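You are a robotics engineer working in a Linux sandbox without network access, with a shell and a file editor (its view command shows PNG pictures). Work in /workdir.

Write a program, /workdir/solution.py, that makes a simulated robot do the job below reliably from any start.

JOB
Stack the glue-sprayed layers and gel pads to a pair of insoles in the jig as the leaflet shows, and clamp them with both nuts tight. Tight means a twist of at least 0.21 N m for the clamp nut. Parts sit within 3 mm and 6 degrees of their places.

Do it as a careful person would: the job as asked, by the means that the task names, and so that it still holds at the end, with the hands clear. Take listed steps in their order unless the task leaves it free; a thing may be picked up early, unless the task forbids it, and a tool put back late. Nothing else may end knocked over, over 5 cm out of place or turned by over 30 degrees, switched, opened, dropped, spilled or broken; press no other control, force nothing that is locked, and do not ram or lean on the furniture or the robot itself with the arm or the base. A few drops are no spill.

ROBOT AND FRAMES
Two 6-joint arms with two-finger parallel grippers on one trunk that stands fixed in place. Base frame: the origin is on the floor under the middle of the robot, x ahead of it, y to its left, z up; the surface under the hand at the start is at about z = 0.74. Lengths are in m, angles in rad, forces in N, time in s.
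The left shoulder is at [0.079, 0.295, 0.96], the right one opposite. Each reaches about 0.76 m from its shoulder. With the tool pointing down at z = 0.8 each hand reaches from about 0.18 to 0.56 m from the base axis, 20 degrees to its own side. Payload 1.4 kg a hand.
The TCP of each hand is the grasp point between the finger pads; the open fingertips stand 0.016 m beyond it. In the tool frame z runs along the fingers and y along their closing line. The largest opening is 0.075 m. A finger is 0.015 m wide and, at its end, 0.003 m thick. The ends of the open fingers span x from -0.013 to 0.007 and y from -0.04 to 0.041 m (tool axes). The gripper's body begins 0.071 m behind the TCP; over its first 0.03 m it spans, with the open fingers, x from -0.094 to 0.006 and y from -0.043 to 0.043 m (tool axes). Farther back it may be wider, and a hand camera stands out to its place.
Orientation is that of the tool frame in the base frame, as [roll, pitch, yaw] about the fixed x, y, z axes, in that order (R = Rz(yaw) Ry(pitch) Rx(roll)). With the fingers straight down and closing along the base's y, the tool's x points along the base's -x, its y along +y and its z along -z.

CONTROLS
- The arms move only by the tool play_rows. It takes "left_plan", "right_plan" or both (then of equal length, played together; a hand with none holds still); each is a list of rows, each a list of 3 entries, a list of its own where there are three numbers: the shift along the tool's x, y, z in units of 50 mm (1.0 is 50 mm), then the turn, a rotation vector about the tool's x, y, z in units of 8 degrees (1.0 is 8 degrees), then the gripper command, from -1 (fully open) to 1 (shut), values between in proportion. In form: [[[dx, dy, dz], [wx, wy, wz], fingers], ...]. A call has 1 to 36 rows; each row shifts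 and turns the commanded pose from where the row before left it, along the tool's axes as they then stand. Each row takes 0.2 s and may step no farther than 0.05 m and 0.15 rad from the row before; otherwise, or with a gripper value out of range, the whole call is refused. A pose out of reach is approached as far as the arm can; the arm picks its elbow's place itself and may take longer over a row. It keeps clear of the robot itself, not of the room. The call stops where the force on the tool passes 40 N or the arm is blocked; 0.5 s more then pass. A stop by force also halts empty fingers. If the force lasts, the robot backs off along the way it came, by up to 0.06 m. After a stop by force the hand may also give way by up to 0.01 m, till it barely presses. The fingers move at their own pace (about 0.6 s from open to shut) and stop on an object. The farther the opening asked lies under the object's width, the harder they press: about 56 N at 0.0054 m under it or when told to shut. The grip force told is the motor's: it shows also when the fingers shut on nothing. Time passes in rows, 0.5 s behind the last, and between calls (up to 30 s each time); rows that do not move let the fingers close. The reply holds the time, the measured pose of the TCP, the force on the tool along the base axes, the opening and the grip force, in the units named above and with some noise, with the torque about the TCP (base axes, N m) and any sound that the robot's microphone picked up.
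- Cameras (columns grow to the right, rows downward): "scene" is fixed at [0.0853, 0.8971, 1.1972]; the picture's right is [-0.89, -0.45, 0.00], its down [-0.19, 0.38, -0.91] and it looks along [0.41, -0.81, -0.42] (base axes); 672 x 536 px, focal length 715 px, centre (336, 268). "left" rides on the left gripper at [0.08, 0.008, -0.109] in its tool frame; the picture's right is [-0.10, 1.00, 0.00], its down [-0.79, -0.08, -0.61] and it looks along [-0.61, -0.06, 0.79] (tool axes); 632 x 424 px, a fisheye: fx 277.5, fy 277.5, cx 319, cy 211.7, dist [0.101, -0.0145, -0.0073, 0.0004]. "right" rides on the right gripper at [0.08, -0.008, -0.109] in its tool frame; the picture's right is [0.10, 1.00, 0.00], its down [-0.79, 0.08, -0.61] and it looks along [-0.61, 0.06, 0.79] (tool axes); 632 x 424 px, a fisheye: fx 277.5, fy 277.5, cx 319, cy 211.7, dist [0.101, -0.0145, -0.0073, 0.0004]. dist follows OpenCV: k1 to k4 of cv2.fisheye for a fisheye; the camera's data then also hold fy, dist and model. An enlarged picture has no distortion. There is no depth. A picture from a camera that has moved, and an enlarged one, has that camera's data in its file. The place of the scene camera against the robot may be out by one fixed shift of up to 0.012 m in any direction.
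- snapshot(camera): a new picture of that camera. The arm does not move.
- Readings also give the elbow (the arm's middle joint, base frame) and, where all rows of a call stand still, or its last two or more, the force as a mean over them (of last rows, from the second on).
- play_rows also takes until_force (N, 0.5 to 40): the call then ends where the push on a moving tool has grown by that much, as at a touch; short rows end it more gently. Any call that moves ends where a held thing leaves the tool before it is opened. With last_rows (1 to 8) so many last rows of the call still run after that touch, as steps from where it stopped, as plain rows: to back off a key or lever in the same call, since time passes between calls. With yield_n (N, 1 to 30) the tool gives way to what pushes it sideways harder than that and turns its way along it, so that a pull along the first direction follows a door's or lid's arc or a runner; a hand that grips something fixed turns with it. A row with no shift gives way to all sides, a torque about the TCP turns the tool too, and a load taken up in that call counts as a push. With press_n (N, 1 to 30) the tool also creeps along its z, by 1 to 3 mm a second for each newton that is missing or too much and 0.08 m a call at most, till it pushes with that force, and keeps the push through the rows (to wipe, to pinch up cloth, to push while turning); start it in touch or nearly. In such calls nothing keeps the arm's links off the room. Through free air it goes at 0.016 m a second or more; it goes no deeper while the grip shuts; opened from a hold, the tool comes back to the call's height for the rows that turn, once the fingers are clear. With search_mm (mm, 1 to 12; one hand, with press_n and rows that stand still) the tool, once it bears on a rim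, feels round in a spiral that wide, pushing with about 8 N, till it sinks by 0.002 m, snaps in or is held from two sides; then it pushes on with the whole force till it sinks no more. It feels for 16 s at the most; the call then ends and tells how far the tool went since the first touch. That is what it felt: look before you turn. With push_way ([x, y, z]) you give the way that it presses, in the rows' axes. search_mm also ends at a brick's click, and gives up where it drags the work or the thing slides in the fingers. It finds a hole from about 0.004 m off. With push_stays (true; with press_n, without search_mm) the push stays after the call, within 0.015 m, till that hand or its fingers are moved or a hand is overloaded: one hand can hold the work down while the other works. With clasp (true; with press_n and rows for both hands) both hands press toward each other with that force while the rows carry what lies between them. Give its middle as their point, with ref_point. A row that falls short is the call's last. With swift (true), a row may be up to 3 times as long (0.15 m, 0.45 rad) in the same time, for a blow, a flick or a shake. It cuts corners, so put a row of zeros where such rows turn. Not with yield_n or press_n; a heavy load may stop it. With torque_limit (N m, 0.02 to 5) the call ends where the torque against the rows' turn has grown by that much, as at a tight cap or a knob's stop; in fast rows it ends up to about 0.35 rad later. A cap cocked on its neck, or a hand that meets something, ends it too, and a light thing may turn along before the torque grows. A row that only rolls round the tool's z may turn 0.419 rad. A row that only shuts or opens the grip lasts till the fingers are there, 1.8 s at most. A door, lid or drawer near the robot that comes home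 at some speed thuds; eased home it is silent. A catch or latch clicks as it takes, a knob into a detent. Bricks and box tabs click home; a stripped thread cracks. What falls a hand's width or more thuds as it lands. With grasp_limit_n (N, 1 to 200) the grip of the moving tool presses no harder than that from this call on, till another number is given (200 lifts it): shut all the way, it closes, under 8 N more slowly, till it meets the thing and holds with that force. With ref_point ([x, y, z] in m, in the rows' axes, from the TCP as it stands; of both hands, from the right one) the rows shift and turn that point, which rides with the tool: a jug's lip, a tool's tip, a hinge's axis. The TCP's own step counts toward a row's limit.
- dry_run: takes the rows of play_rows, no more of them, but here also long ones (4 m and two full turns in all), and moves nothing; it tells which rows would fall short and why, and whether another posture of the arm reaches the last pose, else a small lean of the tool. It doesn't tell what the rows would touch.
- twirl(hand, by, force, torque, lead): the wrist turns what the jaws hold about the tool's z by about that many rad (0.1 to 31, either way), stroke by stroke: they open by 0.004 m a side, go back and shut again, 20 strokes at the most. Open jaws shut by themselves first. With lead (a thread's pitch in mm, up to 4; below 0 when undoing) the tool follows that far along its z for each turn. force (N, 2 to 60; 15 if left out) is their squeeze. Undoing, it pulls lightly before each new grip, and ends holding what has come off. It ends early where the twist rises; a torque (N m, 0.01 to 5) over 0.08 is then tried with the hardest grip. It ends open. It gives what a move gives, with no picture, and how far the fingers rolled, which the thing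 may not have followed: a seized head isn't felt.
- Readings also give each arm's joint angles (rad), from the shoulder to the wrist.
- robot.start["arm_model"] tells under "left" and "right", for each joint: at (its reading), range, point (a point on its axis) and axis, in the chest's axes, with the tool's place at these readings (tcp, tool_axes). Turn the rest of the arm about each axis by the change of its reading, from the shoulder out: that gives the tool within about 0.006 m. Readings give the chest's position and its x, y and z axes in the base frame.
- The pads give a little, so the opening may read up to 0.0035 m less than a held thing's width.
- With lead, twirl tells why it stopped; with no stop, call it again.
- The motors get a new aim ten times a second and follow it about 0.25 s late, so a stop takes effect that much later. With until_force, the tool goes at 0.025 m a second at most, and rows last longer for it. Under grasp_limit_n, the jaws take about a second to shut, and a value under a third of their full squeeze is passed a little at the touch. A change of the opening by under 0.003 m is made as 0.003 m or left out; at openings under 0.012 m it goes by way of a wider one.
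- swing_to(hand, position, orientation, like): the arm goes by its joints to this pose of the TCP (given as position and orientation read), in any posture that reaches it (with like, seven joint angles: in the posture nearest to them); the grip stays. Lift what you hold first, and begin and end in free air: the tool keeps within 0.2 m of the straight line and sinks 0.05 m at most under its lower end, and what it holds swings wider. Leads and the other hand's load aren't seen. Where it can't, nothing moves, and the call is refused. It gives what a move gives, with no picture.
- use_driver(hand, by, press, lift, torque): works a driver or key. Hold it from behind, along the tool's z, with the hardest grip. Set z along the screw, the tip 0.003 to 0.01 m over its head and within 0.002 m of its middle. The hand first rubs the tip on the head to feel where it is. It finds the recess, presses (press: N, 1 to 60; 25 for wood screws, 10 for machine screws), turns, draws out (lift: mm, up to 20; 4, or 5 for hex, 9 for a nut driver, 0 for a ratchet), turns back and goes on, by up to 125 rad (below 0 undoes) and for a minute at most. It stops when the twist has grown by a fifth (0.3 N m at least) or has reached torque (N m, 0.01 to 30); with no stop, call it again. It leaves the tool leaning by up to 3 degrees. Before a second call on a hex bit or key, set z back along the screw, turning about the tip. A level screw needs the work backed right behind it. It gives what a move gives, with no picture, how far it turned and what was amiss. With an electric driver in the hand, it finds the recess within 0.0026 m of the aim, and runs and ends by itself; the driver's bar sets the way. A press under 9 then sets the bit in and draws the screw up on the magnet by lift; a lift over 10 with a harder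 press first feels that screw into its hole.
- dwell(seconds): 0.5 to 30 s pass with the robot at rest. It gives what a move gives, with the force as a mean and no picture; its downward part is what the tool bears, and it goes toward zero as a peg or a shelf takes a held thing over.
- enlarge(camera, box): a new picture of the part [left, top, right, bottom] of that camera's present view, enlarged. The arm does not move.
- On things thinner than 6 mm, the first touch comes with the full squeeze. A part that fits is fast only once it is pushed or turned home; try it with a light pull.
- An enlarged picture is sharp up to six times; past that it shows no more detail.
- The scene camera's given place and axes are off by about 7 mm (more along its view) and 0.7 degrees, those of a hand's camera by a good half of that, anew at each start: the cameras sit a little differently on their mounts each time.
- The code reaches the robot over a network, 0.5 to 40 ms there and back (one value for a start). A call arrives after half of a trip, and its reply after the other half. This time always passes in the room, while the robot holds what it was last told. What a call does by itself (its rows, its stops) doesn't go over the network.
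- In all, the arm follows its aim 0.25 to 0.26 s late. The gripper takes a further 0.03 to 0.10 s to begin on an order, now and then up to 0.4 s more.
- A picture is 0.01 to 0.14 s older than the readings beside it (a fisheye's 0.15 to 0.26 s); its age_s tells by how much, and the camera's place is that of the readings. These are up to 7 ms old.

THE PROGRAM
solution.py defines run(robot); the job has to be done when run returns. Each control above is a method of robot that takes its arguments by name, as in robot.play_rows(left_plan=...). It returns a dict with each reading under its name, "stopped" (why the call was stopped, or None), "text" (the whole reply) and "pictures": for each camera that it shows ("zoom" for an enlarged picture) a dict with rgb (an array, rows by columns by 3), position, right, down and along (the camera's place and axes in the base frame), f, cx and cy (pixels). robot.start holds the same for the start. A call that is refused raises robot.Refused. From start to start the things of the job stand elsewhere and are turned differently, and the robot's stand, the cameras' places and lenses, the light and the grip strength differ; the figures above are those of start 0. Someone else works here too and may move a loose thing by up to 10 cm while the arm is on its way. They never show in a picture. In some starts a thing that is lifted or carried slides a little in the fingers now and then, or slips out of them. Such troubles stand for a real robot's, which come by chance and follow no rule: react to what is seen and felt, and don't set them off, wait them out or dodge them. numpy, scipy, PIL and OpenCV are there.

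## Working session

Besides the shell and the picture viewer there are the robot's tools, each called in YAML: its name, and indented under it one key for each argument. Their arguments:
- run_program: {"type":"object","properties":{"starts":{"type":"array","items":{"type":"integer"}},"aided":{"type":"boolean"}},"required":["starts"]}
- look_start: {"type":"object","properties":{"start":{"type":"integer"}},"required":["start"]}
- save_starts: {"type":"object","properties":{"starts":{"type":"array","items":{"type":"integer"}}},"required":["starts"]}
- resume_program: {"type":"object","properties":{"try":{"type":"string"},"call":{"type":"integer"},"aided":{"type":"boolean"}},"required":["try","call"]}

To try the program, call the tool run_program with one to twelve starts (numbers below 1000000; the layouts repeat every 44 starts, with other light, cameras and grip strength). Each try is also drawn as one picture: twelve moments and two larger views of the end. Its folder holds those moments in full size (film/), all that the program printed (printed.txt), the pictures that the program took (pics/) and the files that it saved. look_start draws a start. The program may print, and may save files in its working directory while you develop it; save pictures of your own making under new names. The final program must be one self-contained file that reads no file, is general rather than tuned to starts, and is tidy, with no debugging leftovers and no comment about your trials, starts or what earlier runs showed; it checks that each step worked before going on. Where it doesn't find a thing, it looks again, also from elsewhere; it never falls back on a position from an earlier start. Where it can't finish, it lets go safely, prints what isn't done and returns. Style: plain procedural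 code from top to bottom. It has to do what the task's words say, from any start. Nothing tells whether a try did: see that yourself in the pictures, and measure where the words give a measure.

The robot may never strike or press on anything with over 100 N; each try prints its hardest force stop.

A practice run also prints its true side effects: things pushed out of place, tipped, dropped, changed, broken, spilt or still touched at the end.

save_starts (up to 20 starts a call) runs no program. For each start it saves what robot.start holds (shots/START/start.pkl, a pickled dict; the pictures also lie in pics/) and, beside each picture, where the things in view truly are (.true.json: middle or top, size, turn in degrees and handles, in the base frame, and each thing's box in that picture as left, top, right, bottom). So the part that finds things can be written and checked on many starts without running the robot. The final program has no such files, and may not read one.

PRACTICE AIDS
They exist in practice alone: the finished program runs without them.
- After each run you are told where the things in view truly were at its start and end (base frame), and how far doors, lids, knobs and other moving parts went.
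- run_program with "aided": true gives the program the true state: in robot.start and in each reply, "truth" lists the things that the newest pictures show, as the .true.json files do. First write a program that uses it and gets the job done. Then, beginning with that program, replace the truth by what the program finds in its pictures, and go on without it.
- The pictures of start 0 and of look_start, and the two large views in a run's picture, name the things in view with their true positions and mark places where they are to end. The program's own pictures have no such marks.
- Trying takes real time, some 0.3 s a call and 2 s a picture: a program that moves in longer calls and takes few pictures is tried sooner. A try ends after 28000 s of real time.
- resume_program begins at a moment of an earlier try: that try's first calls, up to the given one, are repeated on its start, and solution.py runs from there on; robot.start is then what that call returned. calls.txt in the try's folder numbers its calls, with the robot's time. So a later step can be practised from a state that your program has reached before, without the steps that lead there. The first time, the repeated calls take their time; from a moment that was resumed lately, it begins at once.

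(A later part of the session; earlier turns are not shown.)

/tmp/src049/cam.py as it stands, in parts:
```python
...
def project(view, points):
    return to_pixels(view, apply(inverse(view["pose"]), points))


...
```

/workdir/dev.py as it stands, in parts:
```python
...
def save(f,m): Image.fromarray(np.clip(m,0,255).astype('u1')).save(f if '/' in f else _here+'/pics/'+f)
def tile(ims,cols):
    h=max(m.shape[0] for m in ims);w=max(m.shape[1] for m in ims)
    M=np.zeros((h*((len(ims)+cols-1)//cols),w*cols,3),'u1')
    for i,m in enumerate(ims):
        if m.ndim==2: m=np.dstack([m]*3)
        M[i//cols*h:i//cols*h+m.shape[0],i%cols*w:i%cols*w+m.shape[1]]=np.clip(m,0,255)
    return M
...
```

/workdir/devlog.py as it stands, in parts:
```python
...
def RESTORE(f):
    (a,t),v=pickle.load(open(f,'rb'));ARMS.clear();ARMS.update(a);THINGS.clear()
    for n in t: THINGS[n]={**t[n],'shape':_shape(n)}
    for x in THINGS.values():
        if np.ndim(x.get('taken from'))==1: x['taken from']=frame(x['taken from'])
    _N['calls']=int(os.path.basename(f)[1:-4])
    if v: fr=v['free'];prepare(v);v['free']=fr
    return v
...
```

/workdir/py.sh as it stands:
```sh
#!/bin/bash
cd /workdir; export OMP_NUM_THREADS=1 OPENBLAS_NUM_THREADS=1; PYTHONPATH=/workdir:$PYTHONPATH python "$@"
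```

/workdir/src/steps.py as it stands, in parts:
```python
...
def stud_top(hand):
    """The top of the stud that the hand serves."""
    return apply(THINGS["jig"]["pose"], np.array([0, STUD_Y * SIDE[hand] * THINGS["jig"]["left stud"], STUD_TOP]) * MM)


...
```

View /workdir/pics/a.png

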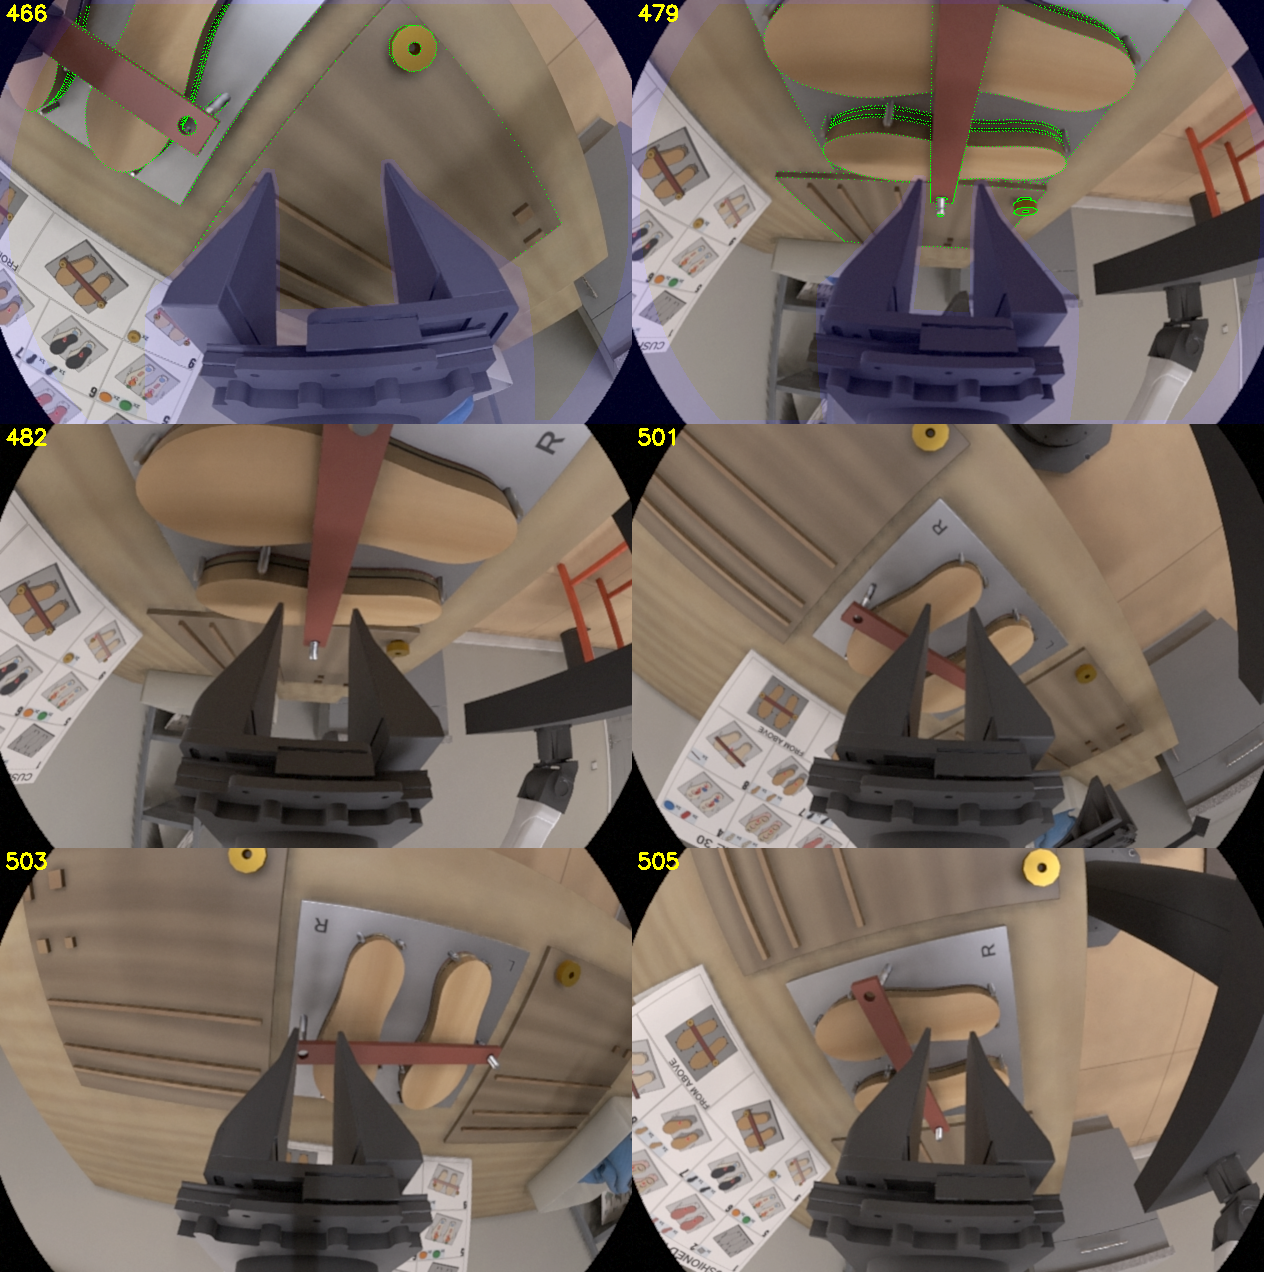

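```bash
cd /workdir && grep -v TRUE runs/049_start55/log.txt | awk '/checkpoint right block/{n++} n>=1' | grep -v -E " look | seed |NUT|stroke" | cut -c1-130 | awk '/checkpoint bar/{n++} n>=1' | grep -v "settled 0" | head -84
```

```text
[498] === checkpoint bar clock 980.90 real 1708 cpu 104
[501] BEFORE left nut 133/0.87
[503] settled 1 [-1.4 -0.7 0.0]
[504] GRIP left nut 29.00
[507] LOAD left nut 94/0.95 [-1.2 -0.1 -0.2 0.0 -0.8 0.0] 29.00
[509] LOAD left nut 94/1.00 [-1.6 -0.2 0.4 0.0 -1.0 0.0] 29.00
[510] slip [-4.1 -0.6 0.0 -0.0 -15.8 -0.3]
[511] slip [4.1 -0.4 -0.5 -0.2 -16.9 0.3]
[512] slip [3.8 -0.3 -4.7 0.1 -0.7 -0.1]
[513] slip [4.0 -0.8 -9.4 -0.3 -1.0 -0.1]
[513] MISHAP the left nut hasn't gone down over the stud
[514] nut lean left 0.00
[517] LOAD left nut 94/0.98 [-1.2 -0.2 -0.1 0.0 -0.1 0.0] 29.00
[518] PUT left nut [1.3 1.6 1.0 0.3 -0.2 -0.1]
[521] STOOD left nut 133/0.96 [1.0 0.9 0.0]
[524] BEFORE left nut 133/0.99
[526] GRIP left nut 28.90
[529] LOAD left nut 92/0.95 [-1.3 -0.2 0.0 0.0 -0.6 0.0] 28.90
[531] LOAD left nut 94/0.96 [-1.5 -0.1 0.5 0.0 -0.7 0.0] 28.90
[532] slip [-4.9 -0.4 -1.0 0.0 -15.8 -0.1]
[533] slip [3.1 0.4 -0.8 0.4 -16.4 0.2]
[534] slip [3.7 0.1 -4.2 0.2 -0.4 -0.0]
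[535] slip [3.5 -0.4 -9.1 0.1 -0.5 0.1]
[589] === checkpoint left nut clock 1155.10 real 2224 cpu 110
[593] BEFORE right nut 134/0.96
[595] settled 1 [-1.1 0.7 -0.4]
[596] GRIP right nut 27.30
[599] LOAD right nut 88/0.78 [-0.5 0.1 -0.5 0.0 0.6 0.0] 27.30
[601] LOAD right nut 89/0.88 [-0.4 0.1 -0.8 0.0 0.5 0.0] 27.30
[604] settled 3 [-1.0 1.0 -0.1]
[605] slip [-3.5 1.1 -0.9 -0.1 -15.8 -0.2]
[606] slip [0.8 0.7 -3.1 0.2 -15.9 -0.0]
[607] slip [5.0 -1.4 -7.8 0.2 -0.7 -0.3]
[608] slip [5.3 -1.1 -8.4 0.1 -0.8 -0.2]
[608] MISHAP the right nut hasn't gone down over the stud
[609] nut lean left 0.00
[612] LOAD right nut 89/0.97 [-0.1 0.1 -1.3 0.0 1.0 0.0] 27.30
[613] PUT right nut [0.8 2.4 0.0 -0.2 -0.2 -0.1]
[616] STOOD right nut 134/0.99 [0.1 1.6 -0.0]
[619] BEFORE right nut 133/1.00
[621] settled 1 [-1.2 1.0 -0.2]
[622] GRIP right nut 29.00
[625] LOAD right nut 93/0.83 [-0.7 0.1 0.4 -0.0 1.2 0.0] 29.00
[627] LOAD right nut 94/0.90 [-0.7 -0.0 0.3 -0.0 0.5 0.0] 29.00
[630] settled 3 [0.5 -0.1 -2.0]
[631] slip [-3.1 0.8 -1.0 0.0 -15.9 0.0]
[632] slip [1.0 0.3 -2.8 0.1 -15.7 -0.1]
[633] slip [5.3 -1.0 -7.4 0.1 -0.6 -0.2]
[634] slip [6.4 -0.9 -8.3 -0.0 -1.0 -0.0]
[634] MISHAP the right nut hasn't gone down over the stud
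[635] nut lean left 0.00
[638] LOAD right nut 95/0.93 [-1.2 0.1 0.8 -0.0 0.3 0.0] 29.00
[639] PUT right nut [2.0 2.6 0.5 0.1 -0.6 -0.3]
[642] STOOD right nut 133/0.99 [0.1 2.3 -0.0]
[645] BEFORE right nut 133/0.98
[647] settled 1 [0.1 1.7 -0.6]
[648] GRIP right nut 28.30
[651] LOAD right nut 92/0.77 [0.0 0.1 -0.9 -0.0 0.1 0.0] 28.30
[653] LOAD right nut 93/0.78 [0.1 -0.1 -0.7 -0.0 0.9 0.0] 28.30
[655] settled 2 [-0.3 0.8 -1.5]
[656] slip [-3.0 2.1 -0.3 0.2 -15.8 0.1]
[657] slip [0.1 0.8 -4.2 0.1 -15.6 -0.3]
[658] slip [6.2 -1.4 -7.0 0.1 -0.4 -0.0]
[659] slip [6.9 -0.9 -7.7 -0.1 -0.9 0.1]
[659] MISHAP the right nut hasn't gone down over the stud
[672] EXAMINE right nut (0.26 0.37) [-2.0 -1.2 -17.8] 0.48 218 0.53 [464 -183 76.8] lean 0.72 119.48
[672] level 0.47 [76.8 67.8 59.8]
[678] EXAMINE right nut (0.36 0.35) [-1.2 0.5 -13.1] 0.49 225 0.46 [502 -173 72.1] lean 1.44 -0.37
[678] level 0.41 [72.2 63.2 55.2]
[686] EXAMINE right nut (0.32 0.38) [0.6 1.6 -17.1] 0.75 222 0.76 [456 -122 76.1] lean 0.59 -12.89
[686] level 0.71 [75.9 66.9 58.9]
[688] BEFORE right nut 133/0.14
[688] MISHAP the right nut isn't where it was
[697] EXAMINE right nut (0.56 0.58) [0.1 0.5 0.6] 0.95 272 1.00 [457 -122 10.0] lean 0.45 107.61
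[697] level 0.94 [9.9 0.9 -7.1]
[699] BEFORE right nut 134/0.96
[704] settled 4 [0.6 -0.7 0.8]
[705] GRIP right nut 27.10
[708] LOAD right nut 100/0.95 [4.6 -0.1 1.1 0.0 0.8 0.0] 27.10
[710] LOAD right nut 100/0.95 [4.3 -0.1 1.6 0.0 0.9 0.0] 27.10
[712] settled 2 [0.7 0.3 -0.1]
[713] slip [-3.5 1.8 -1.7 0.3 -15.7 -0.0]
[714] slip [0.6 0.1 -3.5 0.2 -15.2 0.1]
[715] slip [8.1 -1.7 -6.4 0.2 -1.5 0.2]
```

```bash
cd /workdir && cat > /tmp/wg.py <<'E'
import glob,re,sys
for f in sorted(sum([glob.glob(f'runs/{r}_*/log.txt') for r in sys.argv[1:]],[])):
    on=False;out=[]
    for l in open(f):
        if 'checkpoint right block' in l: on=True
        if on and 'checkpoint bar' in l: break
        if on and ('] slip' in l or '] wiggle' in l): v=l.split('[')[2].split(']')[0].split();out.append(l.split()[1][0]+'(%s,%s,%s)'%tuple(v[:3]))
        if on and 'PLACED bar' in l: out.append('P'+l.split('[')[3].split(']')[0])
    print(f[5:-8].replace('start',''),' '.join(out[2:12]))
E
python /tmp/wg.py 048 049; ls pics | head -50
```

```text
048_0 s(1.7,-1.0,-9.6) s(-0.0,-0.9,-18.0) w(0.7,-0.5,1.2) P1.4 0.4
048_1 s(2.2,0.3,-6.3) s(1.2,1.4,-13.8) w(2.4,-1.5,5.8) w(2.2,-1.6,3.0) w(2.2,-1.7,2.3) w(1.8,-2.0,2.3) P1.2 -1.9
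048_12 s(2.8,0.4,-6.0) s(1.6,0.2,-13.7) w(0.9,-1.7,5.6) w(1.9,-2.3,2.7) w(2.3,-2.4,2.2) w(2.1,-2.2,2.0) P1.5 3.4
048_13 s(0.5,-2.4,-6.1) s(0.1,-1.7,-15.3) w(-2.0,0.1,1.3) P1.1 1.1
048_15 s(0.3,-1.0,-6.2) s(-0.9,-1.0,-15.8) w(-1.5,0.5,1.0) P1.7 1.0
048_16 s(-0.0,1.5,-8.3) s(-0.1,2.3,-16.0) w(-1.5,-0.0,0.7) P-0.1 3.2
048_18 s(-1.2,-1.6,-7.1) s(-2.9,-1.2,-20.8) w(-1.9,1.0,1.2) P1.5 -2.8
048_20 s(-3.4,0.4,1.7) s(-0.0,0.9,-2.5) s(2.0,1.0,-7.4) s(-4.6,0.2,0.1) s(-0.4,0.4,-1.5) s(1.4,0.9,-3.0) s(0.9,-0.1,-12.7) w(0.6,0.2,3.1) w(0.5,-1.2,3.0) w(1.5,-1.1,2.8)
048_27 s(2.5,-1.1,-4.0) s(1.6,-0.9,-13.1) w(-0.9,-1.9,5.2) w(0.4,-2.1,1.8) P1.0 -1.5
048_33 s(0.3,-2.0,-9.6) s(-0.8,-1.8,-16.1) w(-0.6,0.3,5.0) w(-0.4,0.4,3.7) w(-1.2,-0.1,-0.5) P1.4 0.3
048_4 s(2.5,-1.4,-9.6) s(0.8,-0.7,-19.4) w(0.4,-1.8,0.5) P1.7 0.4
048_9 s(1.7,-1.6,-8.3) s(1.1,-1.4,-14.9) w(-1.2,-1.8,1.5) P1.7 0.7
049_12 s(1.2,0.5,-7.6) s(-0.4,1.0,-13.7) w(0.9,-0.4,2.0) P1.9 -1.1
049_13 s(1.0,-2.9,-7.9) s(-0.4,-2.6,-13.9) w(-2.2,-0.6,3.0) w(-0.8,-1.1,2.3) w(-0.5,-1.0,2.2) w(-0.8,-1.0,2.2) P1.0 2.4
049_20 s(1.2,1.5,-6.2) s(-0.3,0.5,-17.2) w(-0.3,0.4,1.1) P0.7 2.2
049_46 s(1.3,-1.4,-5.4) s(0.3,-1.2,-16.2) w(-0.5,-0.5,1.8) P1.3 0.5
049_47 s(2.7,-1.1,-7.7) s(0.7,-0.6,-15.4) w(-1.0,-1.5,0.9) P1.5 0.8
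049_49 s(0.6,-0.6,-7.6) s(-0.6,-1.6,-16.8) w(-0.6,0.1,0.2) P1.1 1.6
049_52 s(0.5,-0.1,-5.9) s(-0.2,-0.3,-14.5) w(-0.0,-0.6,6.5) w(0.9,-0.6,3.9) w(0.3,0.6,2.2) w(0.2,-0.2,1.7) P0.6 12.4 w(2.3,0.1,6.2) w(2.5,0.3,6.1) w(2.2,0.1,6.0)
049_54 s(2.6,-2.6,-10.6) s(2.8,-1.8,-19.1) w(-1.5,-3.9,3.1) w(-1.0,-3.5,1.4) P1.5 0.5
049_55 s(1.6,1.6,-7.8) s(1.8,2.3,-14.9) w(2.9,-1.2,1.6) P1.2 0.9
049_56 s(2.5,-1.4,-8.7) s(1.2,-0.2,-17.4) w(0.5,-2.1,1.7) P1.5 -3.1
049_62 s(2.8,-2.5,-7.7) s(1.1,-2.4,-17.8) w(-1.7,-2.3,1.0) P1.3 1.3
049_71 s(1.7,-1.1,-6.0) s(-0.1,-1.0,-17.7) w(-1.1,-1.6,2.5) w(0.5,-1.7,2.1) w(0.0,-1.6,2.3) w(-0.1,-1.6,2.3) P1.3 -1.2
a.png
b.png
c.png
m_left.png
m_right.png
m_scene.png
```

```bash
cd /workdir && cat > /tmp/z.py <<'E'
from dev import *
ims=[]
for run,k in (('049_start52',463),('049_start52',466),('049_start52',482),('049_start52',503),('049_start55',599),('049_start55',601)):
    v=RESTORE(f'runs/{run}/st/v{k:03d}.pkl')
    h='right' if k>590 or k==503 else 'left'
    p=project(v,stud_top(h)-[0,0,.012]).astype(int)
    ims.append(cv2.resize(v['rgb'][max(p[1]-30,0):p[1]+30,p[0]-30:p[0]+30].astype('u1'),None,fx=7,fy=7,interpolation=cv2.INTER_CUBIC))
save('a.png',tile(ims,3))
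E
./py.sh /tmp/z.py
```

```text
(no output)
```

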